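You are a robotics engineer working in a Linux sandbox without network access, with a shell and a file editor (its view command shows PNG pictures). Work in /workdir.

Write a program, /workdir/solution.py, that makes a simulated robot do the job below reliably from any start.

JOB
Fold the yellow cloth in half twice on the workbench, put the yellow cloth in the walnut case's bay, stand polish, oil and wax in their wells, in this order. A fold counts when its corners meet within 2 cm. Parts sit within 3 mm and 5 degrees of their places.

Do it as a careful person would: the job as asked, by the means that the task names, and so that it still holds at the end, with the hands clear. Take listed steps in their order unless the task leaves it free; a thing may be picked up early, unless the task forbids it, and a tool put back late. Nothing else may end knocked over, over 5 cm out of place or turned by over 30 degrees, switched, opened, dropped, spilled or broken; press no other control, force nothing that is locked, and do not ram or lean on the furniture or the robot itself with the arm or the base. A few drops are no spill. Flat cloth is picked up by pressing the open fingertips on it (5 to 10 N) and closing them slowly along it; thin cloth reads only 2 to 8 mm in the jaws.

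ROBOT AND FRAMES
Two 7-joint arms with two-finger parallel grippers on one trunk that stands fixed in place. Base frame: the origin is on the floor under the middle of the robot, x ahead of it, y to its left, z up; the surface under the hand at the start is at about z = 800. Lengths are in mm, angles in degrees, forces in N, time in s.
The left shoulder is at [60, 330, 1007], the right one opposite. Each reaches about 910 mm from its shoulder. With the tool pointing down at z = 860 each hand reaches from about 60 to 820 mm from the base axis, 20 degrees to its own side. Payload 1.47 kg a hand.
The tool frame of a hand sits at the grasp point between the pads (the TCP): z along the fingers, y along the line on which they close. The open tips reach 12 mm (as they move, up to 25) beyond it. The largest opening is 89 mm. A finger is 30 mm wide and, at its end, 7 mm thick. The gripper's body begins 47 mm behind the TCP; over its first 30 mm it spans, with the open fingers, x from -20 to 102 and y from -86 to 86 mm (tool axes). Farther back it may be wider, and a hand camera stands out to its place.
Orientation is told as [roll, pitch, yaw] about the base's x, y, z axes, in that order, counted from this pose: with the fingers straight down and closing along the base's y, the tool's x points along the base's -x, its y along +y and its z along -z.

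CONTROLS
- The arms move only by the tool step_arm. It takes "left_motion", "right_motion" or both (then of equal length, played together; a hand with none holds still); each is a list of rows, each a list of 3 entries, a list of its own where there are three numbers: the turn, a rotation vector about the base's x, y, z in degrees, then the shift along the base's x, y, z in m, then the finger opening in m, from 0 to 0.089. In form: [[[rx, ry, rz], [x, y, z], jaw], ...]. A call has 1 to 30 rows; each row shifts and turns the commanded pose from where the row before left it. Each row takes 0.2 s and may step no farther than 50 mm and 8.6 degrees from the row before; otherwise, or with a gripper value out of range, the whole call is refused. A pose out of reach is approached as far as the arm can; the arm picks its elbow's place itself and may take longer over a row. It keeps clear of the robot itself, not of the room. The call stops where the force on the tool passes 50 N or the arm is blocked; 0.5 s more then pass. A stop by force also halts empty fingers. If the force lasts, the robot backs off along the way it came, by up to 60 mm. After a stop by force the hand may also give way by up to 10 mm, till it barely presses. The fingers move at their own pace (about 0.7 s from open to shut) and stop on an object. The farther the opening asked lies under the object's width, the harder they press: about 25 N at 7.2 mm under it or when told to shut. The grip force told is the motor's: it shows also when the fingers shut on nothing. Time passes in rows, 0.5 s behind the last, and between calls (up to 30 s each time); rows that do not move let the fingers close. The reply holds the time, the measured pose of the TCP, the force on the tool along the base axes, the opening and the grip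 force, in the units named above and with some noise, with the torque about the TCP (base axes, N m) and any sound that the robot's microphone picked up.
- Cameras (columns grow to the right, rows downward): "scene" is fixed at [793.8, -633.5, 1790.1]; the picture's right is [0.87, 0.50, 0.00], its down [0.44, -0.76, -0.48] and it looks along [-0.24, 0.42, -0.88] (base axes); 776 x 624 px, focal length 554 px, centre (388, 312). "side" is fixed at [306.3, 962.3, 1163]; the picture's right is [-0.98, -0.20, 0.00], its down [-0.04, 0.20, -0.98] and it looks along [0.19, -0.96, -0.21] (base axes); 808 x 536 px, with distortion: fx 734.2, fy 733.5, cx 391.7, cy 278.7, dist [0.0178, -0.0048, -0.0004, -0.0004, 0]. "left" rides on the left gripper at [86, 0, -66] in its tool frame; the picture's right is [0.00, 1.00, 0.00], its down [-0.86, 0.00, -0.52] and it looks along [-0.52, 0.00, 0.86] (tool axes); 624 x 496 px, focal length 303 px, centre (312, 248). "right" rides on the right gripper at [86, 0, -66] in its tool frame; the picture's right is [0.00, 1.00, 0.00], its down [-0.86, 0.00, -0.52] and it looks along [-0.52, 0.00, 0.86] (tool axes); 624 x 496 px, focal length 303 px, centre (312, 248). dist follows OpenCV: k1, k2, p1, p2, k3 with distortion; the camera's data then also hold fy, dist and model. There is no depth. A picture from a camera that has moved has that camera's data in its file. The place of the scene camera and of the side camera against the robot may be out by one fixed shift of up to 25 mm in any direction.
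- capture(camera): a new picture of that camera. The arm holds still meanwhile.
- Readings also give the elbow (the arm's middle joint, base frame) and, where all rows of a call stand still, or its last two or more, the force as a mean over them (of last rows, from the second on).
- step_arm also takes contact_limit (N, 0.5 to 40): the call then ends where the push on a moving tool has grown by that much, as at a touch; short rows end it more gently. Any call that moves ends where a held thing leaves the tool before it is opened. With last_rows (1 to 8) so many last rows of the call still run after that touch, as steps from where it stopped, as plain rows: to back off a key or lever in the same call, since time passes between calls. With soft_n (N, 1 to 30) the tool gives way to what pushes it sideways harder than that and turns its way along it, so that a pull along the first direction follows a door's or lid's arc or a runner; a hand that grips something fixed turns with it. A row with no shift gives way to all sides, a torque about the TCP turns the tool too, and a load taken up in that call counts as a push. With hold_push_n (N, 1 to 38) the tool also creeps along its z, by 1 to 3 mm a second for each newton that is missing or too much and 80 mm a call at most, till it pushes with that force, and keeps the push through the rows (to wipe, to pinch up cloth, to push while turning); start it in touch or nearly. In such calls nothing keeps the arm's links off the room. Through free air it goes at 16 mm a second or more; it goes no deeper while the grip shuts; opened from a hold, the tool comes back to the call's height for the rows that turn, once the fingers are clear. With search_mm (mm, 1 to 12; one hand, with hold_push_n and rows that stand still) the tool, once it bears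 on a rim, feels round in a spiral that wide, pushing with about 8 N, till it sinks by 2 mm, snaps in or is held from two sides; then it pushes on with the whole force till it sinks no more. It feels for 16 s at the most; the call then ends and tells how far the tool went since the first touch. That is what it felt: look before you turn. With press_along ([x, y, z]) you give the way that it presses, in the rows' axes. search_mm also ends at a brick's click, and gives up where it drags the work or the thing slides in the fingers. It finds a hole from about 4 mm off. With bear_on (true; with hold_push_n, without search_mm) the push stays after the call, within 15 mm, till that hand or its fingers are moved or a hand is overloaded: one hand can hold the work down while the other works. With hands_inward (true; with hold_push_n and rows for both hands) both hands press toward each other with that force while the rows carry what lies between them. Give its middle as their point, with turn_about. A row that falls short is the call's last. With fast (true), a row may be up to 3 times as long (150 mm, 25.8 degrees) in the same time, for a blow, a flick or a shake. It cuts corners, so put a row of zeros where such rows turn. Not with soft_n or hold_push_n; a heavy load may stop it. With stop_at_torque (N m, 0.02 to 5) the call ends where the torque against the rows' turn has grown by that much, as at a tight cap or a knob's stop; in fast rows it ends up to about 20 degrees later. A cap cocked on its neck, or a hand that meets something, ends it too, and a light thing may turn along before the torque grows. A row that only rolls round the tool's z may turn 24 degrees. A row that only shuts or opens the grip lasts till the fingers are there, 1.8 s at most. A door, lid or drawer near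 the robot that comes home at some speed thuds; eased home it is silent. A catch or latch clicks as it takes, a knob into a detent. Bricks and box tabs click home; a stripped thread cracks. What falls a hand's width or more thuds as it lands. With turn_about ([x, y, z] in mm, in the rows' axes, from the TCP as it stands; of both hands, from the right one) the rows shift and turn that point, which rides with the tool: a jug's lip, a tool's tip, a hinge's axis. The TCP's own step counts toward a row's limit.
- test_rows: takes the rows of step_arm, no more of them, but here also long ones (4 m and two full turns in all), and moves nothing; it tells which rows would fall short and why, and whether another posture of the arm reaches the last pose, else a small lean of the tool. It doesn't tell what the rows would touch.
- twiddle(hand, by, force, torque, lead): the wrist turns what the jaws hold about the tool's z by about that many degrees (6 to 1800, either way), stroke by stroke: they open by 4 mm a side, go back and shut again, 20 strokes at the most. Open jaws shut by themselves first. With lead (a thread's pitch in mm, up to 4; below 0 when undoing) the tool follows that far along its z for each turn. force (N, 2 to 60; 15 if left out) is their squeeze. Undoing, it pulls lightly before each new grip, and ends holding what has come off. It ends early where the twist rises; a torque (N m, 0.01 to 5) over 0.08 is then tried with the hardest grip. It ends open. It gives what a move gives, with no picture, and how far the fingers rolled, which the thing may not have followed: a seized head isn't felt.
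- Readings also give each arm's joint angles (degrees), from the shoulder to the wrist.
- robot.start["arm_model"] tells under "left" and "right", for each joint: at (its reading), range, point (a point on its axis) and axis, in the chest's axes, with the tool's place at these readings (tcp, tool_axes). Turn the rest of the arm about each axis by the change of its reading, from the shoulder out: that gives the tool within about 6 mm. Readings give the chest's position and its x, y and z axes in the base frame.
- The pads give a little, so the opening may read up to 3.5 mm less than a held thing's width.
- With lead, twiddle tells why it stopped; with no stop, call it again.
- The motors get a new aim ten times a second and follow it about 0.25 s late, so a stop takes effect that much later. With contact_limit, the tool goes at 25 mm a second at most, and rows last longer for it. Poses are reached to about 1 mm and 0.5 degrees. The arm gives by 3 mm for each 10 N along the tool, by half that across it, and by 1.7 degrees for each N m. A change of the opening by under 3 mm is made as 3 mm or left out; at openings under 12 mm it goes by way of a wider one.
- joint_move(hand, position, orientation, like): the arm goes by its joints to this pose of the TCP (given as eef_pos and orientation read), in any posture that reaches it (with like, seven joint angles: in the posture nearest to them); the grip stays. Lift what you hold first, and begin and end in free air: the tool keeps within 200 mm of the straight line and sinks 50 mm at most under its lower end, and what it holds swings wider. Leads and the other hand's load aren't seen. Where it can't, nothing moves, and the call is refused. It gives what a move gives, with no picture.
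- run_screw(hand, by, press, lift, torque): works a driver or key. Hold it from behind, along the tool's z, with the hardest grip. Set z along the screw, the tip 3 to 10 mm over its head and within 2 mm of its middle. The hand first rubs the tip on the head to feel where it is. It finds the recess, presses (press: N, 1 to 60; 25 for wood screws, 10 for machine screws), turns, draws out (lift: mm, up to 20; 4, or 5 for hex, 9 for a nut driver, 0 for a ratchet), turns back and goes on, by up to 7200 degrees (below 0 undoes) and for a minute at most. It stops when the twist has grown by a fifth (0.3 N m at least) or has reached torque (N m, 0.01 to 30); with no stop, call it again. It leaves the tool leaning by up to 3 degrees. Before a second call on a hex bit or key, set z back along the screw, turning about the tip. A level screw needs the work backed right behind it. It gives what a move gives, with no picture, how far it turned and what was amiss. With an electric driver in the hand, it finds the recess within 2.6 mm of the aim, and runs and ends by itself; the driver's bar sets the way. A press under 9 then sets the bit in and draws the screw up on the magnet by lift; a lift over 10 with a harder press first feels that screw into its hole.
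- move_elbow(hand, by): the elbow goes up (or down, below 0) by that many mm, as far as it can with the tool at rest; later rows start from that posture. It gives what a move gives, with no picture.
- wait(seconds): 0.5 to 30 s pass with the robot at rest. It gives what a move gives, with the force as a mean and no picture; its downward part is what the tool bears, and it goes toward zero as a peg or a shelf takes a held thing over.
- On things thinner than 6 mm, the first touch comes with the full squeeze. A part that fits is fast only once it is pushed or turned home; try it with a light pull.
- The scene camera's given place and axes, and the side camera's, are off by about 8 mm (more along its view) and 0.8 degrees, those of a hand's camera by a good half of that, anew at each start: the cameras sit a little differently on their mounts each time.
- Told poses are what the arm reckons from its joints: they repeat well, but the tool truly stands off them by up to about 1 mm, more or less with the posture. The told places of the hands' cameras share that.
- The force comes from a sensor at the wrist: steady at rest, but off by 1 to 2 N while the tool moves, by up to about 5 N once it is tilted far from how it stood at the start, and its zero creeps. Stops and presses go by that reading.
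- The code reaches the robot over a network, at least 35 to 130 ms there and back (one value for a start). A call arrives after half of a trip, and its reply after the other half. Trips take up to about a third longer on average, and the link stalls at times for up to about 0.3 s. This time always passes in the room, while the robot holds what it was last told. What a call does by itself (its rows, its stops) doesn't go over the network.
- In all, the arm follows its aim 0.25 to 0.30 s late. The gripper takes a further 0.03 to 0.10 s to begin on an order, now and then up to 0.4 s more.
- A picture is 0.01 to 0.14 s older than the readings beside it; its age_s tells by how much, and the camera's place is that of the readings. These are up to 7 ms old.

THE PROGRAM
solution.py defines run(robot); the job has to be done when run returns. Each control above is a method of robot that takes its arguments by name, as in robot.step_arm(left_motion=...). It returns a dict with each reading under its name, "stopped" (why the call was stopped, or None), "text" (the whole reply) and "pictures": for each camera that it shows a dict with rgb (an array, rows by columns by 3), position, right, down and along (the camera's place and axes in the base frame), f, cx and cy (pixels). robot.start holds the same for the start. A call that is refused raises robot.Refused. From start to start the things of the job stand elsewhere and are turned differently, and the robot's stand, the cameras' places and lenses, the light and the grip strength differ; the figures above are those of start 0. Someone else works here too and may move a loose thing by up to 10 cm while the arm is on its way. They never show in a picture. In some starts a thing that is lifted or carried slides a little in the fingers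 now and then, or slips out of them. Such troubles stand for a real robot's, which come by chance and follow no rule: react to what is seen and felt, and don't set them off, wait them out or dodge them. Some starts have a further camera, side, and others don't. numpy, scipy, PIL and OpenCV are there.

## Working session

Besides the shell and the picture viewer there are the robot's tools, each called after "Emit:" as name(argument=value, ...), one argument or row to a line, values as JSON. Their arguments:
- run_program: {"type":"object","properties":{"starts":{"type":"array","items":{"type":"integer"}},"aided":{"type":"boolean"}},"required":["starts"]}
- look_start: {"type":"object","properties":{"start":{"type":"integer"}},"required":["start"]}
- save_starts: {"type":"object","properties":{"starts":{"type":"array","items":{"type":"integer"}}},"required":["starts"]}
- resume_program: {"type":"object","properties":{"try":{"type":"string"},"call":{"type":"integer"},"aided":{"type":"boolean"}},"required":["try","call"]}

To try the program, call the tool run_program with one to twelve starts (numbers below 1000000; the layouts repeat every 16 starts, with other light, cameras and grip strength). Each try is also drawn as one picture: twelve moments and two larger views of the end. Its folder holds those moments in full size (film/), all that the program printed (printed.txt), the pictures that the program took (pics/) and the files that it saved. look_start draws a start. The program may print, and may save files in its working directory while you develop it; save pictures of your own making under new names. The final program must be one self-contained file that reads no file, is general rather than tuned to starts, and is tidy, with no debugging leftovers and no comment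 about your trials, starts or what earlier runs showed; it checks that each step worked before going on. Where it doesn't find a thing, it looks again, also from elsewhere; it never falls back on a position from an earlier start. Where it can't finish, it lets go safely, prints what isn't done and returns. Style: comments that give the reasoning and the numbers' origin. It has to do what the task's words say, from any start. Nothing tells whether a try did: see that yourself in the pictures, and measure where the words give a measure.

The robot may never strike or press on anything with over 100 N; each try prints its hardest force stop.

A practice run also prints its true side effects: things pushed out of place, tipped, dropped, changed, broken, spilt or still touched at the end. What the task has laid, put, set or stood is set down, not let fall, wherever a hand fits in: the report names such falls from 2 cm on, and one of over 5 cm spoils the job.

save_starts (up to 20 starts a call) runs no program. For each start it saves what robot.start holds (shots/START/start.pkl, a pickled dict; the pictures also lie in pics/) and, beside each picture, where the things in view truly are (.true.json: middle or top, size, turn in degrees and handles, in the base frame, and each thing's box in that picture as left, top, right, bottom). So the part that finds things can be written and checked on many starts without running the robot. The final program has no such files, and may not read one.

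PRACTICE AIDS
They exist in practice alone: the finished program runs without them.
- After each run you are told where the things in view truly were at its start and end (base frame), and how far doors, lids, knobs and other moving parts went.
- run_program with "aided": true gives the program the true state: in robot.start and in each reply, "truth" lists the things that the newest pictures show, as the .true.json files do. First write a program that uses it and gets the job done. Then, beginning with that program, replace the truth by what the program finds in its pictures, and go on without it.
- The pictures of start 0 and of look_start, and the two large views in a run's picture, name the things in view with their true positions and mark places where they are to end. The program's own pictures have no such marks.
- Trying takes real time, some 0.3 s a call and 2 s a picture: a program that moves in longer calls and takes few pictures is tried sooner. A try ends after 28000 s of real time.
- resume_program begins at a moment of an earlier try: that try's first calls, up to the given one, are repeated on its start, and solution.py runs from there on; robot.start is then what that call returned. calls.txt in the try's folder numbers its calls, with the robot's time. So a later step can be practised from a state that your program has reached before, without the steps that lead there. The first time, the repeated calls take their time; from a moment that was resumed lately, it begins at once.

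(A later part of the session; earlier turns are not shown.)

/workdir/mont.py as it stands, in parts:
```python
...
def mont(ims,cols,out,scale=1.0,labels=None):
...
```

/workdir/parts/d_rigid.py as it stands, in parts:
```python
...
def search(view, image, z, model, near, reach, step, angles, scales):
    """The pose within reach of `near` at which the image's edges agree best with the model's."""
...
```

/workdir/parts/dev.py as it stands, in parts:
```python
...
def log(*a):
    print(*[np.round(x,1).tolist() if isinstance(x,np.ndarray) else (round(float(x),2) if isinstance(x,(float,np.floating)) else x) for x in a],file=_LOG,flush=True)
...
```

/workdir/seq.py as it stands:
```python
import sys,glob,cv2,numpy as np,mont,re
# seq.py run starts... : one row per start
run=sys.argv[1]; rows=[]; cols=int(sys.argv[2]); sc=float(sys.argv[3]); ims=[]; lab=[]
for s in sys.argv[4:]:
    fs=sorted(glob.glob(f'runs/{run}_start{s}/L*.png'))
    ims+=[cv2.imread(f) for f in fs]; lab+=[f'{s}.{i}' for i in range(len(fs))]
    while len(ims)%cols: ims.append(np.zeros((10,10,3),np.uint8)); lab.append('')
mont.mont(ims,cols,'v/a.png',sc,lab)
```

Emit:
run_program(
  starts=[112,113,114,115,116,117,118,119,120,121,122,123],
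  aided=true,
)

```text
start 112: the program ran to its end; ended at 291 s after 149 calls; force stops 0; side effects: none; picture: runs/018_start112/film.png
truly, at the start (base frame, mm): yellow cloth middle [577.0, 200.0, 822.0], its own corners [[623.0, 234.0, 801.0], [542.0, 296.0, 801.0], [626.0, 258.0, 815.0], [552.0, 113.0, 805.0]], 21% lying open; workbench top [460.0, -80.0, 802.0], turned -90.0 degrees; walnut case's bay top [559.0, -274.0, 812.0], turned -92.0 degrees; walnut case middle [558.0, -314.0, 818.0], turned -92.0 degrees; guitar polish bottle middle [623.0, -512.0, 854.0], turned -89.0 degrees; fretboard oil bottle middle [548.0, -509.0, 846.0], turned -86.0 degrees; fret wax tin middle [473.0, -506.0, 822.0], turned -92.0 degrees; drill chuck middle [650.0, -850.0, 1132.0], turned to -0.2 degrees (shut 0.0, open 360.0); plywood board middle [628.0, -851.0, 977.0], turned -91.0 degrees
truly, at the end (base frame, mm): yellow cloth middle [404.0, 73.0, 803.0], its own corners [[556.0, 204.0, 801.0], [272.0, 226.0, 801.0], [258.0, -70.0, 801.0], [531.0, -52.0, 805.0]], 91% lying open; workbench top [460.0, -80.0, 802.0], turned -90.0 degrees; walnut case's bay top [561.0, -275.0, 812.0], turned -92.0 degrees; walnut case middle [559.0, -315.0, 818.0], turned -92.0 degrees; guitar polish bottle middle [622.0, -418.0, 862.0], turned -89.0 degrees; fretboard oil bottle middle [566.0, -415.0, 854.0], turned -86.0 degrees; fret wax tin middle [495.0, -412.0, 830.0], turned 148.0 degrees; cardboard sheet middle [623.0, -237.0, 802.0], turned -92.0 degrees; steel threaded insert middle [705.0, -371.0, 810.0], turned -72.0 degrees; long hex key middle [700.0, -506.0, 814.0], turned -14.0 degrees; brass threaded insert middle [738.0, -287.0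, 810.0], turned -72.0 degrees; vise jaw middle [208.0, 530.0, 858.0], slid to 80.0 (shut 0.0, open 90.0)
truly, parts that move: drill chuck turns from 0 (shut) to 360 (open) degrees: -0.2 at the start, -0.2 to -0.2 on the way, -0.2 at the end; vise jaw slides from 0 (shut) to 90 (open) mm: 80 at the start, 80 to 80 on the way, 80 at the end; vise handle turns from 0 (shut) to 8100 (open) degrees: 7200 at the start, 7200 to 7200 on the way, 7200 at the end; drill press table slides from 0 (shut) to 40 (open) mm: 0 at the start, 0 to 0 on the way, 0 at the end

start 113: the program ran to its end; ended at 350 s after 169 calls; force stops 0; side effects: none; picture: runs/018_start113/film.png
truly, at the start (base frame, mm): yellow cloth middle [592.0, 291.0, 824.0], its own corners [[634.0, 300.0, 801.0], [585.0, 385.0, 801.0], [659.0, 342.0, 801.0], [552.0, 189.0, 804.0]], 22% lying open; workbench top [460.0, -30.0, 802.0], turned -90.0 degrees; walnut case's bay top [563.0, -225.0, 812.0], turned -93.0 degrees; walnut case middle [561.0, -265.0, 818.0], turned -93.0 degrees; guitar polish bottle middle [625.0, -463.0, 854.0], turned -89.0 degrees; fretboard oil bottle middle [550.0, -459.0, 846.0], turned -86.0 degrees; fret wax tin middle [475.0, -456.0, 822.0], turned -93.0 degrees; plywood board middle [628.0, -801.0, 977.0], turned -91.0 degrees; grip mat middle [635.0, -815.0, 972.0], its own corners [[502.0, -610.0, 972.0], [502.0, -1011.0, 972.0], [710.0, -1024.0, 972.0], [800.0, -610.0, 972.0]], 100% lying open; drill chuck middle [650.0, -800.0, 1132.0], turned to -0.2 degrees (shut 0.0, open 360.0); drill press table middle [645.0, -806.0, 954.0], slid to 0.0 (shut 0.0, open 40.0); black neck bolt middle [749.0, 67.0, 840.0], turned -101.0 degrees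; mahogany trial block middle [749.0, 67.0, 818.0], turned -101.0 degrees; drill quill middle [650.0, -800.0, 1240.0], slid to 48.6 (shut 0.0, open 60.0); cardboard sheet middle [625.0, -187.0, 802.0], turned -92.0 degrees
truly, at the end (base frame, mm): yellow cloth middle [445.0, 118.0, 806.0], its own corners [[521.0, 244.0, 801.0], [318.0, 264.0, 801.0], [326.0, 94.0, 807.0], [571.0, -16.0, 810.0]], 68% lying open; workbench top [460.0, -30.0, 802.0], turned -90.0 degrees; walnut case's bay top [548.0, -169.0, 812.0], turned -85.0 degrees; walnut case middle [552.0, -209.0, 818.0], turned -85.0 degrees; guitar polish bottle middle [630.0, -303.0, 862.0], turned -90.0 degrees; fretboard oil bottle middle [572.0, -308.0, 854.0], turned -86.0 degrees; fret wax tin middle [502.0, -315.0, 830.0], turned -93.0 degrees; cardboard sheet middle [626.0, -187.0, 802.0], turned -92.0 degrees; steel threaded insert middle [707.0, -321.0, 810.0], turned -73.0 degrees; brass threaded insert middle [741.0, -238.0, 810.0], turned -73.0 degrees; long hex key middle [702.0, -457.0, 814.0], turned -15.0 degrees; pencil middle [767.0, -104.0, 808.0], turned -85.0 degrees
truly, parts that move: drill chuck turns from 0 (shut) to 360 (open) degrees: -0.2 at the start, -0.2 to -0.2 on the way, -0.2 at the end; drill press table slides from 0 (shut) to 40 (open) mm: 0 at the start, 0 to 0 on the way, 0 at the end; drill quill slides from 0 (shut) to 60 (open) mm: 48.6 at the start, 48.6 to 48.6 on the way, 48.6 at the end; vise jaw slides from 0 (shut) to 90 (open) mm: 80 at the start, 80 to 80 on the way, 80 at the end; vise handle turns from 0 (shut) to 8100 (open) degrees: 7200 at the start, 7200 to 7200 on the way, 7200 at the end; left bench drawer slides from 0 (shut) to 340 (open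) mm: 0 at the start, 0 to 0 on the way, 0 at the end; right bench drawer slides from 0 (shut) to 340 (open) mm: 0 at the start, 0 to 0 on the way, 0 at the end

start 114: the program ran to its end; ended at 266 s after 140 calls; force stops 0; side effects: none; picture: runs/018_start114/film.png
truly, at the start (base frame, mm): yellow cloth middle [652.0, 329.0, 820.0], its own corners [[688.0, 338.0, 801.0], [626.0, 420.0, 801.0], [705.0, 352.0, 801.0], [667.0, 214.0, 805.0]], 21% lying open; workbench top [510.0, 20.0, 802.0], turned -90.0 degrees; walnut case's bay top [622.0, -185.0, 812.0], turned -91.0 degrees; walnut case middle [621.0, -225.0, 818.0], turned -91.0 degrees; guitar polish bottle middle [691.0, -420.0, 854.0], turned -87.0 degrees; fretboard oil bottle middle [616.0, -419.0, 846.0], turned -84.0 degrees; fret wax tin middle [541.0, -418.0, 822.0], turned -91.0 degrees; plywood board middle [678.0, -751.0, 977.0], turned -91.0 degrees; drill chuck middle [700.0, -750.0, 1132.0], turned to -0.2 degrees (shut 0.0, open 360.0); grip mat middle [685.0, -765.0, 972.0], its own corners [[552.0, -560.0, 972.0], [552.0, -961.0, 972.0], [760.0, -974.0, 972.0], [850.0, -560.0, 972.0]], 100% lying open; drill press table middle [695.0, -757.0, 954.0], slid to 0.0 (shut 0.0, open 40.0); left bench drawer middle [472.0, 250.0, 678.0], slid to 0.0 (shut 0.0, open 340.0)
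truly, at the end (base frame, mm): yellow cloth middle [382.0, 124.0, 802.0], its own corners [[520.0, -28.0, 807.0], [231.0, -10.0, 797.0], [241.0, 278.0, 800.0], [532.0, 262.0, 812.0]], 98% lying open; workbench top [510.0, 20.0, 802.0], turned -90.0 degrees; walnut case's bay top [625.0, -186.0, 812.0], turned -91.0 degrees; walnut case middle [624.0, -226.0, 818.0], turned -91.0 degrees; guitar polish bottle middle [689.0, -327.0, 862.0], turned -88.0 degrees; fretboard oil bottle middle [632.0, -326.0, 854.0], turned -85.0 degrees; fret wax tin middle [561.0, -324.0, 830.0], turned -152.0 degrees; cardboard sheet middle [687.0, -147.0, 802.0], turned -91.0 degrees; steel threaded insert middle [771.0, -279.0, 810.0], turned -71.0 degrees; long hex key middle [769.0, -415.0, 814.0], turned -13.0 degrees; brass threaded insert middle [802.0, -195.0, 810.0], turned -71.0 degrees; right bench drawer middle [471.0, -330.0, 678.0], slid to 0.0 (shut 0.0, open 340.0); left bench drawer middle [472.0, 250.0, 678.0], slid to 0.0 (shut 0.0, open 340.0)
truly, parts that move: drill chuck turns from 0 (shut) to 360 (open) degrees: -0.2 at the start, -0.2 to -0.2 on the way, -0.2 at the end; drill press table slides from 0 (shut) to 40 (open) mm: 0 at the start, 0 to 0 on the way, 0 at the end; left bench drawer slides from 0 (shut) to 340 (open) mm: 0 at the start, 0 to 0 on the way, 0 at the end; right bench drawer slides from 0 (shut) to 340 (open) mm: 0 at the start, 0 to 0 on the way, 0 at the end; vise jaw slides from 0 (shut) to 90 (open) mm: 80 at the start, 80 to 80 on the way, 80 at the end; vise handle turns from 0 (shut) to 8100 (open) degrees: 7200 at the start, 7200 to 7200 on the way, 7200 at the end

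start 115: the program ran to its end; ended at 279 s after 158 calls; force stops 0; side effects: none; picture: runs/018_start115/film.png
truly, at the start (base frame, mm): yellow cloth middle [605.0, 319.0, 820.0], its own corners [[644.0, 340.0, 801.0], [573.0, 413.0, 801.0], [623.0, 360.0, 827.0], [622.0, 197.0, 804.0]], 23% lying open; workbench top [460.0, 20.0, 802.0], turned -90.0 degrees; walnut case's bay top [579.0, -184.0, 812.0], turned -90.0 degrees; walnut case middle [579.0, -224.0, 818.0], turned -90.0 degrees; guitar polish bottle middle [653.0, -419.0, 854.0], turned -86.0 degrees; fretboard oil bottle middle [578.0, -420.0, 846.0], turned -83.0 degrees; fret wax tin middle [503.0, -420.0, 822.0], turned -90.0 degrees; drill chuck middle [650.0, -750.0, 1132.0], turned to -0.2 degrees (shut 0.0, open 360.0); drill quill middle [650.0, -750.0, 1240.0], slid to 48.6 (shut 0.0, open 60.0); plywood board middle [628.0, -751.0, 977.0], turned -91.0 degrees; grip mat middle [635.0, -765.0, 972.0], its own corners [[502.0, -560.0, 972.0], [502.0, -961.0, 972.0], [710.0, -974.0, 972.0], [800.0, -560.0, 972.0]], 100% lying open; drill press table middle [645.0, -756.0, 954.0], slid to 0.0 (shut 0.0, open 40.0); cardboard sheet middle [639.0, -144.0, 802.0], turned -89.0 degrees; black neck bolt middle [750.0, 117.0, 840.0], turned -98.0 degrees; left bench drawer middle [422.0, 250.0, 678.0], slid to 0.0 (shut 0.0, open 340.0)
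truly, at the end (base frame, mm): yellow cloth middle [344.0, 184.0, 802.0], its own corners [[202.0, 37.0, 801.0], [486.0, 42.0, 807.0], [486.0, 328.0, 801.0], [224.0, 268.0, 802.0]], 95% lying open; workbench top [460.0, 20.0, 802.0], turned -90.0 degrees; walnut case's bay top [579.0, -184.0, 812.0], turned -90.0 degrees; walnut case middle [579.0, -224.0, 818.0], turned -90.0 degrees; guitar polish bottle middle [648.0, -323.0, 862.0], turned -86.0 degrees; fretboard oil bottle middle [590.0, -323.0, 854.0], turned -82.0 degrees; fret wax tin middle [520.0, -323.0, 830.0], turned 150.0 degrees; cardboard sheet middle [640.0, -144.0, 802.0], turned -89.0 degrees; steel threaded insert middle [727.0, -273.0, 810.0], turned -70.0 degrees; long hex key middle [729.0, -409.0, 814.0], turned -12.0 degrees; brass threaded insert middle [757.0, -188.0, 810.0], turned -70.0 degrees; left bench drawer middle [422.0, 250.0, 678.0], slid to 0.0 (shut 0.0, open 340.0); right bench drawer middle [421.0, -330.0, 678.0], slid to 0.0 (shut 0.0, open 340.0)
truly, parts that move: drill chuck turns from 0 (shut) to 360 (open) degrees: -0.2 at the start, -0.2 to -0.2 on the way, -0.2 at the end; drill quill slides from 0 (shut) to 60 (open) mm: 48.6 at the start, 48.6 to 48.6 on the way, 48.6 at the end; drill press table slides from 0 (shut) to 40 (open) mm: 0 at the start, 0 to 0 on the way, 0 at the end; left bench drawer slides from 0 (shut) to 340 (open) mm: 0 at the start, 0 to 0 on the way, 0 at the end; right bench drawer slides from 0 (shut) to 340 (open) mm: 0 at the start, 0 to 0 on the way, 0 at the end; vise jaw slides from 0 (shut) to 90 (open) mm: 80 at the start, 80 to 80 on the way, 80 at the end; vise handle turns from 0 (shut) to 8100 (open) degrees: 7200 at the start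, 7200 to 7200 on the way, 7200 at the end

start 116: the program ran to its end; ended at 271 s after 141 calls; force stops 0; side effects: none; picture: runs/018_start116/film.png
truly, at the start (base frame, mm): yellow cloth middle [609.0, 487.0, 821.0], its own corners [[653.0, 499.0, 801.0], [614.0, 611.0, 801.0], [661.0, 513.0, 827.0], [551.0, 401.0, 801.0]], 21% lying open; workbench top [510.0, 170.0, 802.0], turned -90.0 degrees; walnut case's bay top [617.0, -36.0, 812.0], turned -89.0 degrees; walnut case middle [618.0, -76.0, 818.0], turned -89.0 degrees; guitar polish bottle middle [695.0, -270.0, 854.0], turned -85.0 degrees; fretboard oil bottle middle [620.0, -271.0, 846.0], turned -82.0 degrees; fret wax tin middle [545.0, -273.0, 822.0], turned -89.0 degrees; drill chuck middle [700.0, -600.0, 1132.0], turned to -0.2 degrees (shut 0.0, open 360.0); plywood board middle [678.0, -601.0, 977.0], turned -91.0 degrees; grip mat middle [685.0, -615.0, 972.0], its own corners [[552.0, -410.0, 972.0], [552.0, -811.0, 972.0], [760.0, -824.0, 972.0], [850.0, -410.0, 972.0]], 100% lying open; drill press table middle [695.0, -607.0, 954.0], slid to 0.0 (shut 0.0, open 40.0); drill quill middle [700.0, -600.0, 1240.0], slid to 48.6 (shut 0.0, open 60.0); guitar neck middle [702.0, -863.0, 996.0], turned -90.0 degrees
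truly, at the end (base frame, mm): yellow cloth middle [351.0, 266.0, 806.0], its own corners [[503.0, 309.0, 808.0], [267.0, 435.0, 812.0], [446.0, 252.0, 804.0], [317.0, 144.0, 801.0]], 47% lying open; workbench top [510.0, 170.0, 802.0], turned -90.0 degrees; walnut case's bay top [617.0, -36.0, 812.0], turned -89.0 degrees; walnut case middle [618.0, -76.0, 818.0], turned -89.0 degrees; guitar polish bottle middle [688.0, -174.0, 862.0], turned -85.0 degrees; fretboard oil bottle middle [630.0, -176.0, 854.0], turned -82.0 degrees; fret wax tin middle [560.0, -176.0, 830.0], turned -149.0 degrees; cardboard sheet middle [677.0, 5.0, 802.0], turned -88.0 degrees; steel threaded insert middle [767.0, -123.0, 810.0], turned -69.0 degrees; long hex key middle [771.0, -259.0, 814.0], turned -11.0 degrees; brass threaded insert middle [795.0, -38.0, 810.0], turned -69.0 degrees; right bench drawer middle [472.0, -180.0, 678.0], slid to 0.0 (shut 0.0, open 340.0)
truly, parts that move: drill chuck turns from 0 (shut) to 360 (open) degrees: -0.2 at the start, -0.2 to -0.2 on the way, -0.2 at the end; drill press table slides from 0 (shut) to 40 (open) mm: 0 at the start, 0 to 0 on the way, 0 at the end; drill quill slides from 0 (shut) to 60 (open) mm: 48.6 at the start, 48.6 to 48.6 on the way, 48.6 at the end; right bench drawer slides from 0 (shut) to 340 (open) mm: 0 at the start, 0 to 0 on the way, 0 at the end; left bench drawer slides from 0 (shut) to 340 (open) mm: 0 at the start, 0 to 0 on the way, 0 at the end; vise jaw slides from 0 (shut) to 90 (open) mm: 80 at the start, 80 to 80 on the way, 80 at the end; vise handle turns from 0 (shut) to 8100 (open) degrees: 7200 at the start, 7200 to 7200 on the way, 7200 at the end

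start 117: the program ran to its end; ended at 257 s after 127 calls; force stops 0; side effects: none; picture: runs/018_start117/film.png
truly, at the start (base frame, mm): yellow cloth middle [668.0, 200.0, 817.0], its own corners [[698.0, 209.0, 801.0], [650.0, 285.0, 801.0], [712.0, 264.0, 805.0], [630.0, 133.0, 811.0]], 22% lying open; workbench top [510.0, -130.0, 802.0], turned -90.0 degrees; walnut case's bay top [622.0, -310.0, 812.0], turned -91.0 degrees; walnut case middle [621.0, -350.0, 818.0], turned -91.0 degrees; guitar polish bottle middle [693.0, -546.0, 854.0], turned -87.0 degrees; fretboard oil bottle middle [618.0, -545.0, 846.0], turned -84.0 degrees; fret wax tin middle [543.0, -544.0, 822.0], turned -91.0 degrees
truly, at the end (base frame, mm): yellow cloth middle [446.0, 28.0, 804.0], its own corners [[308.0, 176.0, 803.0], [313.0, -108.0, 811.0], [564.0, -106.0, 804.0], [581.0, 154.0, 800.0]], 91% lying open; workbench top [510.0, -130.0, 802.0], turned -90.0 degrees; walnut case's bay top [622.0, -310.0, 812.0], turned -90.0 degrees; walnut case middle [621.0, -350.0, 818.0], turned -90.0 degrees; guitar polish bottle middle [689.0, -451.0, 862.0], turned -87.0 degrees; fretboard oil bottle middle [631.0, -449.0, 854.0], turned -84.0 degrees; fret wax tin middle [561.0, -451.0, 830.0], turned -150.0 degrees; cardboard sheet middle [683.0, -271.0, 802.0], turned -90.0 degrees; steel threaded insert middle [769.0, -402.0, 810.0], turned -71.0 degrees; vise jaw middle [258.0, 480.0, 858.0], slid to 80.0 (shut 0.0, open 90.0); long hex key middle [769.0, -537.0, 814.0], turned -13.0 degrees; brass threaded insert middle [800.0, -317.0, 810.0], turned -71.0 degrees; vise handle middle [171.0, 480.0, 840.0], turned to 7200.0 degrees (shut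 0.0, open 8100.0)
truly, parts that move: vise jaw slides from 0 (shut) to 90 (open) mm: 80 at the start, 80 to 80 on the way, 80 at the end; vise handle turns from 0 (shut) to 8100 (open) degrees: 7200 at the start, 7200 to 7200 on the way, 7200 at the end; left bench drawer slides from 0 (shut) to 340 (open) mm: 0 at the start, 0 to 0 on the way, 0 at the end; right bench drawer slides from 0 (shut) to 340 (open) mm: 0 at the start, 0 to 0 on the way, 0 at the end; drill press table slides from 0 (shut) to 40 (open) mm: 0 at the start, 0 to 0 on the way, 0 at the end; drill chuck turns from 0 (shut) to 360 (open) degrees: -0.2 at the start, -0.2 to -0.2 on the way, -0.2 at the end

start 118: the program ran to its end; ended at 298 s after 121 calls; force stops 0; side effects: none; picture: runs/018_start118/film.png
truly, at the start (base frame, mm): yellow cloth middle [651.0, 343.0, 819.0], its own corners [[699.0, 365.0, 801.0], [617.0, 427.0, 801.0], [708.0, 338.0, 812.0], [635.0, 221.0, 805.0]], 21% lying open; workbench top [510.0, 20.0, 802.0], turned -90.0 degrees; walnut case's bay top [614.0, -183.0, 812.0], turned -90.0 degrees; walnut case middle [614.0, -223.0, 818.0], turned -90.0 degrees; guitar polish bottle middle [688.0, -417.0, 854.0], turned -86.0 degrees; fretboard oil bottle middle [613.0, -418.0, 846.0], turned -83.0 degrees; fret wax tin middle [538.0, -418.0, 822.0], turned -90.0 degrees; plywood board middle [678.0, -751.0, 977.0], turned -91.0 degrees; grip mat middle [685.0, -765.0, 972.0], its own corners [[552.0, -560.0, 972.0], [552.0, -961.0, 972.0], [760.0, -974.0, 972.0], [850.0, -560.0, 972.0]], 100% lying open; drill chuck middle [700.0, -750.0, 1132.0], turned to -0.2 degrees (shut 0.0, open 360.0); drill press table middle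 [695.0, -757.0, 954.0], slid to 0.0 (shut 0.0, open 40.0); drill quill middle [700.0, -750.0, 1240.0], slid to 48.6 (shut 0.0, open 60.0); black neck bolt middle [785.0, 118.0, 840.0], turned -98.0 degrees
truly, at the end (base frame, mm): yellow cloth middle [632.0, -186.0, 823.0], its own corners [[606.0, -88.0, 827.0], [538.0, -154.0, 812.0], [562.0, -138.0, 813.0], [617.0, -88.0, 820.0]], 26% lying open; workbench top [510.0, 20.0, 802.0], turned -90.0 degrees; walnut case's bay top [614.0, -183.0, 812.0], turned -90.0 degrees; walnut case middle [614.0, -223.0, 818.0], turned -90.0 degrees; guitar polish bottle middle [688.0, -417.0, 854.0], turned -86.0 degrees; fretboard oil bottle middle [613.0, -418.0, 846.0], turned -83.0 degrees; fret wax tin middle [538.0, -418.0, 822.0], turned -90.0 degrees; cardboard sheet middle [675.0, -142.0, 802.0], turned -89.0 degrees; steel threaded insert middle [762.0, -272.0, 810.0], turned -70.0 degrees; brass threaded insert middle [792.0, -187.0, 810.0], turned -70.0 degrees; pencil middle [811.0, -52.0, 808.0], turned -82.0 degrees; long hex key middle [764.0, -408.0, 814.0], turned -12.0 degrees; black neck bolt middle [785.0, 118.0, 840.0], turned -98.0 degrees; maple offcut middle [925.0, -185.0, 809.0], turned -97.0 degrees; mahogany trial block middle [785.0, 118.0, 818.0], turned -98.0 degrees
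truly, parts that move: drill chuck turns from 0 (shut) to 360 (open) degrees: -0.2 at the start, -0.2 to -0.2 on the way, -0.2 at the end; drill press table slides from 0 (shut) to 40 (open) mm: 0 at the start, 0 to 0 on the way, 0 at the end; drill quill slides from 0 (shut) to 60 (open) mm: 48.6 at the start, 48.6 to 48.6 on the way, 48.6 at the end; vise jaw slides from 0 (shut) to 90 (open) mm: 80 at the start, 80 to 80 on the way, 80 at the end; vise handle turns from 0 (shut) to 8100 (open) degrees: 7200 at the start, 7200 to 7200 on the way, 7200 at the end

start 119: the program ran to its end; ended at 303 s after 126 calls; force stops 0; side effects: none; picture: runs/018_start119/film.png
truly, at the start (base frame, mm): yellow cloth middle [602.0, 224.0, 819.0], its own corners [[644.0, 247.0, 801.0], [580.0, 339.0, 801.0], [634.0, 304.0, 816.0], [589.0, 79.0, 804.0]], 26% lying open; workbench top [510.0, -80.0, 802.0], turned -90.0 degrees; walnut case's bay top [617.0, -268.0, 812.0], turned -91.0 degrees; walnut case middle [617.0, -308.0, 818.0], turned -91.0 degrees; guitar polish bottle middle [687.0, -504.0, 854.0], turned -87.0 degrees; fretboard oil bottle middle [612.0, -503.0, 846.0], turned -84.0 degrees; fret wax tin middle [537.0, -502.0, 822.0], turned -91.0 degrees
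truly, at the end (base frame, mm): yellow cloth middle [623.0, -265.0, 819.0], its own corners [[566.0, -186.0, 815.0], [562.0, -194.0, 822.0], [563.0, -188.0, 812.0], [576.0, -182.0, 812.0]], 24% lying open; workbench top [510.0, -80.0, 802.0], turned -90.0 degrees; walnut case's bay top [617.0, -268.0, 812.0], turned -91.0 degrees; walnut case middle [617.0, -308.0, 818.0], turned -91.0 degrees; guitar polish bottle middle [687.0, -504.0, 854.0], turned -87.0 degrees; fretboard oil bottle middle [612.0, -503.0, 846.0], turned -84.0 degrees; fret wax tin middle [537.0, -502.0, 822.0], turned -91.0 degrees; cardboard sheet middle [679.0, -229.0, 802.0], turned -90.0 degrees; steel threaded insert middle [764.0, -360.0, 810.0], turned -71.0 degrees; brass threaded insert middle [795.0, -275.0, 810.0], turned -71.0 degrees; pencil middle [817.0, -141.0, 808.0], turned -83.0 degrees; right bench drawer middle [471.0, -430.0, 678.0], slid to 0.0 (shut 0.0, open 340.0); long hex key middle [763.0, -496.0, 814.0], turned -13.0 degrees; vise jaw middle [258.0, 530.0, 858.0], slid to 80.0 (shut 0.0, open 90.0); black neck bolt middle [794.0, 30.0, 840.0], turned -99.0 degrees; maple offcut middle [925.0, -285.0, 809.0], turned -97.0 degrees
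truly, parts that move: vise jaw slides from 0 (shut) to 90 (open) mm: 80 at the start, 80 to 80 on the way, 80 at the end; left bench drawer slides from 0 (shut) to 340 (open) mm: 0 at the start, 0 to 0 on the way, 0 at the end; vise handle turns from 0 (shut) to 8100 (open) degrees: 7200 at the start, 7200 to 7200 on the way, 7200 at the end; right bench drawer slides from 0 (shut) to 340 (open) mm: 0 at the start, 0 to 0 on the way, 0 at the end

start 120: the program ran to its end; ended at 257 s after 125 calls; force stops 0; side effects: none; picture: runs/018_start120/film.png
truly, at the start (base frame, mm): yellow cloth middle [575.0, 291.0, 822.0], its own corners [[617.0, 304.0, 801.0], [558.0, 395.0, 801.0], [597.0, 330.0, 832.0], [554.0, 179.0, 805.0]], 23% lying open; workbench top [460.0, -30.0, 802.0], turned -90.0 degrees; walnut case's bay top [564.0, -243.0, 812.0], turned -91.0 degrees; walnut case middle [563.0, -283.0, 818.0], turned -91.0 degrees; guitar polish bottle middle [630.0, -479.0, 854.0], turned -88.0 degrees; fretboard oil bottle middle [555.0, -478.0, 846.0], turned -85.0 degrees; fret wax tin middle [480.0, -476.0, 822.0], turned -91.0 degrees; drill chuck middle [650.0, -800.0, 1132.0], turned to -0.2 degrees (shut 0.0, open 360.0); plywood board middle [628.0, -801.0, 977.0], turned -91.0 degrees; black neck bolt middle [744.0, 53.0, 840.0], turned -99.0 degrees; grip mat middle [635.0, -815.0, 972.0], its own corners [[502.0, -610.0, 972.0], [502.0, -1011.0, 972.0], [710.0, -1024.0, 972.0], [800.0, -610.0, 972.0]], 100% lying open; drill quill middle [650.0, -800.0, 1240.0], slid to 48.6 (shut 0.0, open 60.0); drill press table middle [645.0, -806.0, 954.0], slid to 0.0 (shut 0.0, open 40.0); mahogany trial block middle [744.0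, 53.0, 818.0], turned -99.0 degrees
truly, at the end (base frame, mm): yellow cloth middle [440.0, 117.0, 804.0], its own corners [[322.0, 281.0, 805.0], [285.0, -7.0, 801.0], [542.0, -51.0, 804.0], [500.0, 221.0, 810.0]], 83% lying open; workbench top [460.0, -30.0, 802.0], turned -90.0 degrees; walnut case's bay top [564.0, -243.0, 812.0], turned -91.0 degrees; walnut case middle [563.0, -283.0, 818.0], turned -91.0 degrees; guitar polish bottle middle [628.0, -383.0, 862.0], turned -88.0 degrees; fretboard oil bottle middle [570.0, -383.0, 854.0], turned -83.0 degrees; fret wax tin middle [500.0, -380.0, 830.0], turned -152.0 degrees; cardboard sheet middle [626.0, -204.0, 802.0], turned -91.0 degrees; steel threaded insert middle [709.0, -337.0, 810.0], turned -71.0 degrees; long hex key middle [707.0, -472.0, 814.0], turned -13.0 degrees; brass threaded insert middle [741.0, -252.0, 810.0], turned -71.0 degrees
truly, parts that move: drill chuck turns from 0 (shut) to 360 (open) degrees: -0.2 at the start, -0.2 to -0.2 on the way, -0.2 at the end; drill quill slides from 0 (shut) to 60 (open) mm: 48.6 at the start, 48.6 to 48.6 on the way, 48.6 at the end; drill press table slides from 0 (shut) to 40 (open) mm: 0 at the start, 0 to 0 on the way, 0 at the end; vise jaw slides from 0 (shut) to 90 (open) mm: 80 at the start, 80 to 80 on the way, 80 at the end; vise handle turns from 0 (shut) to 8100 (open) degrees: 7200 at the start, 7200 to 7200 on the way, 7200 at the end

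start 121: the program ran to its end; ended at 307 s after 147 calls; force stops 0; side effects: none; picture: runs/018_start121/film.png
truly, at the start (base frame, mm): yellow cloth middle [680.0, 196.0, 823.0], its own corners [[731.0, 216.0, 801.0], [656.0, 312.0, 801.0], [735.0, 246.0, 824.0], [640.0, 72.0, 805.0]], 21% lying open; workbench top [560.0, -130.0, 802.0], turned -90.0 degrees; walnut case's bay top [659.0, -322.0, 812.0], turned -92.0 degrees; walnut case middle [657.0, -362.0, 818.0], turned -92.0 degrees; guitar polish bottle middle [724.0, -559.0, 854.0], turned -88.0 degrees; fretboard oil bottle middle [649.0, -557.0, 846.0], turned -85.0 degrees; fret wax tin middle [574.0, -555.0, 822.0], turned -92.0 degrees; right bench drawer middle [521.0, -480.0, 678.0], slid to 0.0 (shut 0.0, open 340.0); cardboard sheet middle [721.0, -284.0, 802.0], turned -91.0 degrees; black neck bolt middle [841.0, -28.0, 840.0], turned -100.0 degrees; steel threaded insert middle [804.0, -417.0, 810.0], turned -72.0 degrees; mahogany trial block middle [841.0, -28.0, 818.0], turned -100.0 degrees
truly, at the end (base frame, mm): yellow cloth middle [505.0, 19.0, 804.0], its own corners [[586.0, -124.0, 804.0], [571.0, 163.0, 801.0], [372.0, 166.0, 801.0], [371.0, -127.0, 801.0]], 83% lying open; workbench top [560.0, -130.0, 802.0], turned -90.0 degrees; walnut case's bay top [659.0, -322.0, 812.0], turned -92.0 degrees; walnut case middle [658.0, -362.0, 818.0], turned -92.0 degrees; guitar polish bottle middle [722.0, -463.0, 862.0], turned -88.0 degrees; fretboard oil bottle middle [664.0, -461.0, 854.0], turned -85.0 degrees; fret wax tin middle [595.0, -459.0, 830.0], turned 148.0 degrees; cardboard sheet middle [722.0, -284.0, 802.0], turned -91.0 degrees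; steel threaded insert middle [804.0, -417.0, 810.0], turned -72.0 degrees; vise jaw middle [308.0, 480.0, 858.0], slid to 80.0 (shut 0.0, open 90.0); long hex key middle [801.0, -553.0, 814.0], turned -14.0 degrees; brass threaded insert middle [837.0, -333.0, 810.0], turned -72.0 degrees; vise handle middle [221.0, 480.0, 840.0], turned to 7200.0 degrees (shut 0.0, open 8100.0)
truly, parts that move: right bench drawer slides from 0 (shut) to 340 (open) mm: 0 at the start, 0 to 0 on the way, 0 at the end; vise jaw slides from 0 (shut) to 90 (open) mm: 80 at the start, 80 to 80 on the way, 80 at the end; vise handle turns from 0 (shut) to 8100 (open) degrees: 7200 at the start, 7200 to 7200 on the way, 7200 at the end; drill press table slides from 0 (shut) to 40 (open) mm: 0 at the start, 0 to 0 on the way, 0 at the end; drill chuck turns from 0 (shut) to 360 (open) degrees: -0.2 at the start, -0.2 to -0.2 on the way, -0.2 at the end

start 122: the program ran to its end; ended at 281 s after 131 calls; force stops 0; side effects: none; picture: runs/018_start122/film.png
truly, at the start (base frame, mm): yellow cloth middle [561.0, 266.0, 823.0], its own corners [[610.0, 275.0, 801.0], [569.0, 387.0, 801.0], [623.0, 303.0, 808.0], [513.0, 222.0, 801.0]], 22% lying open; workbench top [460.0, -30.0, 802.0], turned -90.0 degrees; walnut case's bay top [572.0, -240.0, 812.0], turned -90.0 degrees; walnut case middle [572.0, -280.0, 818.0], turned -90.0 degrees; guitar polish bottle middle [645.0, -475.0, 854.0], turned -87.0 degrees; fretboard oil bottle middle [570.0, -475.0, 846.0], turned -84.0 degrees; fret wax tin middle [495.0, -475.0, 822.0], turned -90.0 degrees; cardboard sheet middle [634.0, -200.0, 802.0], turned -90.0 degrees
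truly, at the end (base frame, mm): yellow cloth middle [401.0, 105.0, 804.0], its own corners [[255.0, -36.0, 805.0], [487.0, -41.0, 805.0], [508.0, 239.0, 802.0], [271.0, 260.0, 801.0]], 85% lying open; workbench top [460.0, -30.0, 802.0], turned -90.0 degrees; walnut case's bay top [573.0, -240.0, 812.0], turned -90.0 degrees; walnut case middle [572.0, -280.0, 818.0], turned -90.0 degrees; guitar polish bottle middle [641.0, -380.0, 862.0], turned -83.0 degrees; fretboard oil bottle middle [582.0, -381.0, 854.0], turned -84.0 degrees; fret wax tin middle [511.0, -379.0, 830.0], turned -150.0 degrees; cardboard sheet middle [634.0, -200.0, 802.0], turned -90.0 degrees; steel threaded insert middle [720.0, -331.0, 810.0], turned -70.0 degrees; long hex key middle [721.0, -466.0, 814.0], turned -12.0 degrees; brass threaded insert middle [750.0, -246.0, 810.0], turned -70.0 degrees
truly, parts that move: vise jaw slides from 0 (shut) to 90 (open) mm: 80 at the start, 80 to 80 on the way, 80 at the end; vise handle turns from 0 (shut) to 8100 (open) degrees: 7200 at the start, 7200 to 7200 on the way, 7200 at the end; drill press table slides from 0 (shut) to 40 (open) mm: 0 at the start, 0 to 0 on the way, 0 at the end; drill chuck turns from 0 (shut) to 360 (open) degrees: -0.2 at the start, -0.2 to -0.2 on the way, -0.2 at the end; drill quill slides from 0 (shut) to 60 (open) mm: 48.6 at the start, 48.6 to 48.6 on the way, 48.6 at the end

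start 123: the program ran to its end; ended at 263 s after 113 calls; force stops 0; side effects: none; picture: runs/018_start123/film.png
truly, at the start (base frame, mm): yellow cloth middle [626.0, 340.0, 820.0], its own corners [[664.0, 367.0, 801.0], [594.0, 449.0, 811.0], [676.0, 392.0, 819.0], [563.0, 245.0, 804.0]], 24% lying open; workbench top [510.0, 20.0, 802.0], turned -90.0 degrees; walnut case's bay top [627.0, -177.0, 812.0], turned -91.0 degrees; walnut case middle [626.0, -217.0, 818.0], turned -91.0 degrees; guitar polish bottle middle [694.0, -414.0, 854.0], turned -88.0 degrees; fretboard oil bottle middle [619.0, -412.0, 846.0], turned -85.0 degrees; fret wax tin middle [544.0, -410.0, 822.0], turned -91.0 degrees; drill chuck middle [700.0, -750.0, 1132.0], turned to -0.2 degrees (shut 0.0, open 360.0); plywood board middle [678.0, -751.0, 977.0], turned -91.0 degrees; grip mat middle [685.0, -765.0, 972.0], its own corners [[552.0, -560.0, 972.0], [552.0, -961.0, 972.0], [760.0, -974.0, 972.0], [850.0, -560.0, 972.0]], 100% lying open; drill quill middle [700.0, -750.0, 1240.0], slid to 48.6 (shut 0.0, open 60.0); drill press table middle [695.0, -757.0, 954.0], slid to 0.0 (shut 0.0, open 40.0)
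truly, at the end (base frame, mm): yellow cloth middle [637.0, -188.0, 821.0], its own corners [[580.0, -116.0, 813.0], [558.0, -137.0, 812.0], [559.0, -130.0, 813.0], [560.0, -127.0, 816.0]], 23% lying open; workbench top [510.0, 20.0, 802.0], turned -90.0 degrees; walnut case's bay top [627.0, -177.0, 812.0], turned -91.0 degrees; walnut case middle [626.0, -217.0, 818.0], turned -91.0 degrees; guitar polish bottle middle [694.0, -414.0, 854.0], turned -88.0 degrees; fretboard oil bottle middle [619.0, -412.0, 846.0], turned -85.0 degrees; fret wax tin middle [544.0, -410.0, 822.0], turned -91.0 degrees; cardboard sheet middle [689.0, -139.0, 802.0], turned -91.0 degrees; steel threaded insert middle [773.0, -271.0, 810.0], turned -71.0 degrees; brass threaded insert middle [805.0, -187.0, 810.0], turned -71.0 degrees; pencil middle [828.0, -52.0, 808.0], turned -83.0 degrees; long hex key middle [770.0, -407.0, 814.0], turned -13.0 degrees; maple offcut middle [925.0, -185.0, 809.0], turned -97.0 degrees; black neck bolt middle [807.0, 118.0, 840.0], turned -99.0 degrees; mahogany trial block middle [807.0, 118.0, 818.0], turned -99.0 degrees; walnut trial block middle [935.0, -60.0, 814.0], turned -84.0 degrees
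truly, parts that move: drill chuck turns from 0 (shut) to 360 (open) degrees: -0.2 at the start, -0.2 to -0.2 on the way, -0.2 at the end; drill quill slides from 0 (shut) to 60 (open) mm: 48.6 at the start, 48.6 to 48.6 on the way, 48.6 at the end; drill press table slides from 0 (shut) to 40 (open) mm: 0 at the start, 0 to 0 on the way, 0 at the end; vise jaw slides from 0 (shut) to 90 (open) mm: 80 at the start, 80 to 80 on the way, 80 at the end; vise handle turns from 0 (shut) to 8100 (open) degrees: 7200 at the start, 7200 to 7200 on the way, 7200 at the end
```

```bash
cd /workdir; for s in 112 114 115 117 121 122; do echo == $s; grep -E "^(flat|ROUND|LAY|pair)" runs/018_start$s/log.txt | cut -c1-90 | sed 's/\[[-0-9., ]*\] \[[-0-9., ]*\]$//' | tr '\n' '|' | sed 's/|flat/\nflat/g; s/pair [^|]*|//g'; echo; done; python3 seq.py 018 9 0.4 112 114 115 117 121 122
```

```text
== 112
ROUND False D fwd |LAY 1.0
flat? 0.45 [197, 75, 250, 378] |ROUND False T press |LAY -1.0
flat? 0.79 [214, 242, 293, 294] |ROUND True D press |LAY 1.0
flat? 0.91 [264, 290, 260, 286] |ROUND True R press |LAY -1.0
flat? 0.83 [255, 293, 223, 290] |ROUND True T press |LAY 1.0
flat? 0.93 [270, 292, 258, 288] |
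== 114
ROUND False T press |LAY 1.0
flat? 0.92 [260, 290, 273, 288] |ROUND True T press |LAY -1.0
flat? 0.96 [300, 288, 260, 295] |ROUND True D press |LAY 1.0
flat? 0.93 [272, 293, 257, 290] |ROUND True T press |LAY -1.0
flat? 0.98 [295, 290, 269, 294] |
== 115
ROUND False R fwd |LAY -1.0
flat? 0.82 [263, 273, 258, 251] |ROUND True T press |LAY -1.0
flat? 0.93 [301, 298, 239, 287] |ROUND True D press |LAY -1.0
flat? 0.97 [296, 293, 275, 286] |
== 117
ROUND False R press |ROUND False T fwd |LAY -1.0
flat? 0.56 [171, 287, 241, 177] |ROUND False R press |LAY 1.0
flat? 0.8 [265, 280, 241, 252] |ROUND True T press |LAY -1.0
flat? 0.81 [245, 267, 242, 287] |ROUND True T press |LAY 1.0
flat? 0.93 [278, 290, 258, 287] |
== 121
ROUND False R press |LAY -1.0
flat? 0.6 [290, 261, 151, 308] |ROUND False R fwd 
flat? 0.61 [300, 233, 191, 323] |ROUND False D press |LAY 1.0
flat? 0.91 [258, 295, 260, 276] |ROUND True T press |LAY -1.0
flat? 0.86 [228, 295, 256, 287] |ROUND True R press |LAY 1.0
flat? 0.86 [244, 293, 248, 291] |
== 122
ROUND False D press |ROUND False R fwd |LAY -1.0
flat? 0.59 [228, 272, 140, 330] |ROUND False R fwd 
flat? 0.6 [219, 269, 153, 318] |ROUND False T fwd |LAY 1.0
flat? 0.88 [240, 289, 269, 287] |ROUND True R press |LAY -1.0
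flat? 0.84 [247, 288, 239, 292] |ROUND True T press |LAY 1.0
flat? 0.87 [229, 293, 267, 292] |
```

View /workdir/v/a.png

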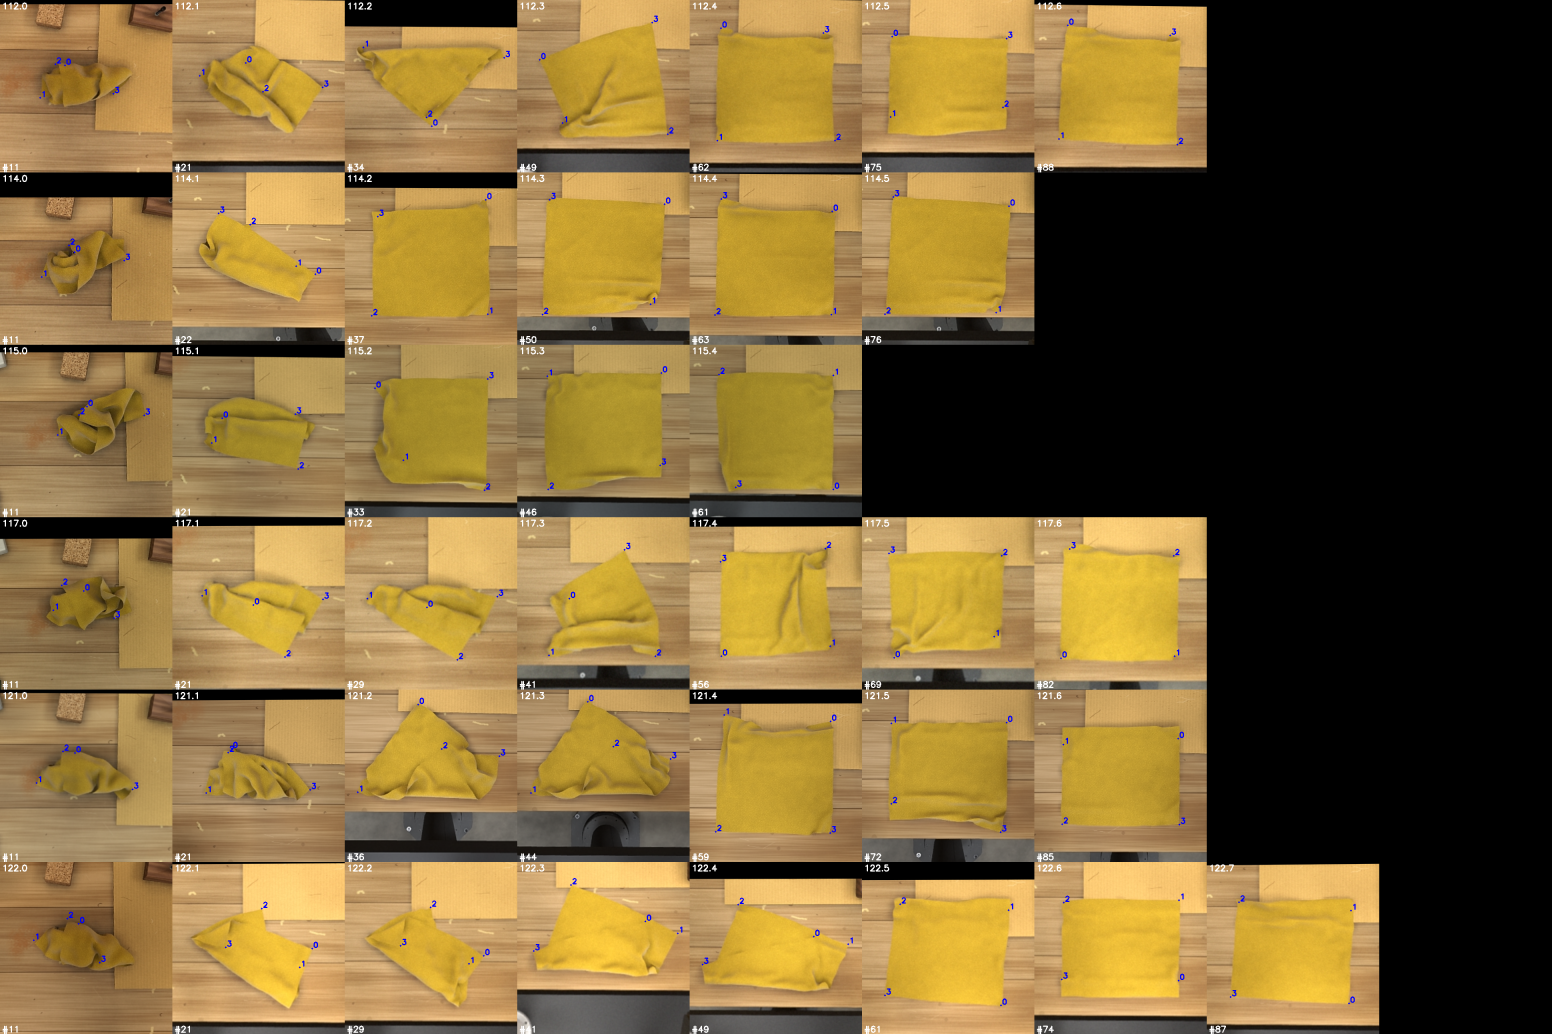

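```bash
cd /workdir; cat > an3.py <<'E'
import sys,glob,re,ast,numpy as np
run=sys.argv[1]
for d in sorted(glob.glob(f'runs/{run}_*')):
    if len(sys.argv)>2 and d.split('start')[1] not in sys.argv[2:]: continue
    L=open(d+'/log.txt').read().split('\n')
    idx=[i for i,l in enumerate(L) if l.startswith(('M1','SMOOTH0'))]
    if not idx: print(d[5:],'no M1'); continue
    i=idx[0]; i=max(j for j in range(i) if ' cap ' in L[j]); print(d[5:],L[0][2:]); prev=''; w=''
    for l in L[i:]:
        if l.startswith('PART'): break
        if re.match('[A-Z]|unfin|flat',l): print('  ',re.sub(r'\{.*\}',lambda m:str({k:v for k,v in ast.literal_eval(m.group(0)).items() if k==l[:2].lower() or (k=='lean' and l[0]=='C')}),l)[:80]); prev=l; 
        m=re.findall(r' w([\d.]+) g(\d+)',l)
        if m and any(int(g)>5 for _,g in m) and prev.startswith(('M','C')): print('      w',[a for a,g in m]); prev=''
        if ' cap ' in l and '[[' in l:
            C=np.array(ast.literal_eval(re.search(r'\[\[.*\]\]',l).group(0))); cam=l.split()[2]
            P=sorted((np.linalg.norm(C[a]-C[b]),a,b) for a in range(4) for b in range(a))
            if P[0][0]>120: s='sides %s z%s'%([int(np.linalg.norm(C[k]-C[k-1])) for k in range(4)],(C[:,2]-800).tolist())
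            elif P[-1][0]>200:
                a,b=P[0][1:]; c,e=[k for k in range(4) if k not in (a,b)]
                s=' | '.join('%d %s z%d,%d'%(np.linalg.norm(C[a]-C[b]),(C[a]-C[b])[:2].tolist(),C[a,2]-800,C[b,2]-800) for a,b in sorted(((a,b),(c,e)),key=lambda p:min(p)))
            else: s='max %d %s'%(P[-1][0],(C-[*C.mean(0)[:2].round(),800]).astype(int).tolist())
            print('     ',cam[0],s.replace(', ',','))
E
python3 an3.py 018 118 119 123; python3 - <<'E'
import glob,cv2,mont
ims=[];lab=[]
for s in (118,119,123):
    fs=sorted(glob.glob(f'/workdir/runs/018_start{s}/L*.png'))[-7:]; ims+=[cv2.imread(f) for f in fs]; lab+=[f'{s}.{i}' for i in range(7)]
mont.mont(ims,7,'/workdir/v/a.png',0.52,lab)
E
```

```text
018_start118 {'until': 190, 'second': 'one'}
      r sides [281,278,288,279] z[4,10,1,2]
   flat? 0.97 [271, 291, 289, 293] [6, 1, 2, 4] [7, 6, 8, 5]
   SMOOTH0
      r sides [285,291,293,292] z[5,8,1,2]
   M1 {'m1': (44, 20)} [-1.0, 0.0]
      w ['2.3', '2.0']
   FOLD1
      r 17 [-15,1] z1,10 | 6 [-4,5] z1,2
   SMOOTH1
      r 17 [-15,1] z1,9 | 6 [-4,5] z1,2
   C2 {'c2': 36, 'lean': 0}
      w ['0.0', '35.6']
      s max 44 [[14,7,20],[-5,-25,40],[-8,3,32],[-1,15,20]]
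      s max 65 [[-1,24,1],[12,-40,1],[-8,-8,3],[-2,24,2]]
      s max 64 [[14,17,17],[-6,-34,51],[-9,-3,35],[-1,22,21]]
   FOLD2
      r max 80 [[4,34,2],[3,-46,1],[-16,-20,1],[9,31,3]]
   SMOOTH2
      r max 80 [[5,35,2],[4,-45,1],[-18,-21,1],[9,32,3]]
   CARRY [439.5, -3.3]
      w ['0.0', '76.8']
   STOWED
      r max 103 [[25,29,27],[-43,-37,12],[-19,-21,13],[36,29,20]]
018_start119 {'until': 190, 'second': 'one'}
      r sides [286,290,293,283] z[1,1,1,4]
   flat? 1.0 [288, 294, 289, 283] [1, 1, 2, 1] [2, 4, 4, 6]
   SMOOTH0
      r sides [289,290,293,290] z[1,1,1,5]
   M1 {'m1': (44, 20)} [-1.0, 0.0]
      w ['2.3', '2.3']
   FOLD1
      r 2 [2,0] z1,2 | 1 [1,0] z1,1
   SMOOTH1
      r 2 [2,0] z1,2 | 1 [1,0] z1,1
   C2 {'c2': 36, 'lean': 45}
      w ['0.0', '36.4']
      s max 18 [[1,7,40],[-9,4,41],[1,-11,40],[7,0,40]]
      s max 39 [[-3,8,1],[-18,-4,6],[2,-3,1],[21,-1,0]]
      s max 30 [[3,4,43],[-13,4,43],[-6,-6,46],[14,-4,55]]
   FOLD2
      r max 40 [[-5,7,1],[-17,-3,7],[0,-2,1],[23,0,0]]
   SMOOTH2
      r max 40 [[-5,7,1],[-17,-3,7],[0,-2,1],[23,0,0]]
   CARRY [476.0, -90.8]
      w ['0.0', '76.8']
   STOWED
      r max 20 [[-1,2,15],[-5,-6,22],[-4,0,12],[9,6,12]]
018_start123 {'until': 190, 'second': 'two'}
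      r sides [285,271,292,285] z[4,1,1,11]
   flat? 0.98 [288, 292, 276, 291] [2, 1, 3, 3] [8, 6, 2, 4]
   SMOOTH0
      r sides [292,288,292,289] z[4,1,1,5]
   M1 {'m1': (36, 16)} [-1.0, -0.0]
      w ['2.4', '2.0']
   FOLD1
      r 4 [2,4] z5,6 | 8 [3,-8] z3,4
   SMOOTH1
      r 4 [2,4] z5,6 | 8 [3,-8] z3,4
   M2 {'m2': (56, 17, 6)}
      w ['3.2', '8.8']
      l 15 [-14,3] z5,10 | 6 [-2,6] z5,3
   FOLD2
      r max 27 [[18,7,2],[-6,-6,1],[-4,-2,4],[-7,1,6]]
   SMOOTH2
      r max 26 [[17,7,2],[-7,-5,1],[-4,-2,4],[-7,1,5]]
   CARRY [466.9, 11.2]
      w ['0.0', '75.6']
   STOWED
      r max 30 [[16,12,13],[-6,-9,12],[-5,-2,13],[-4,1,16]]
```

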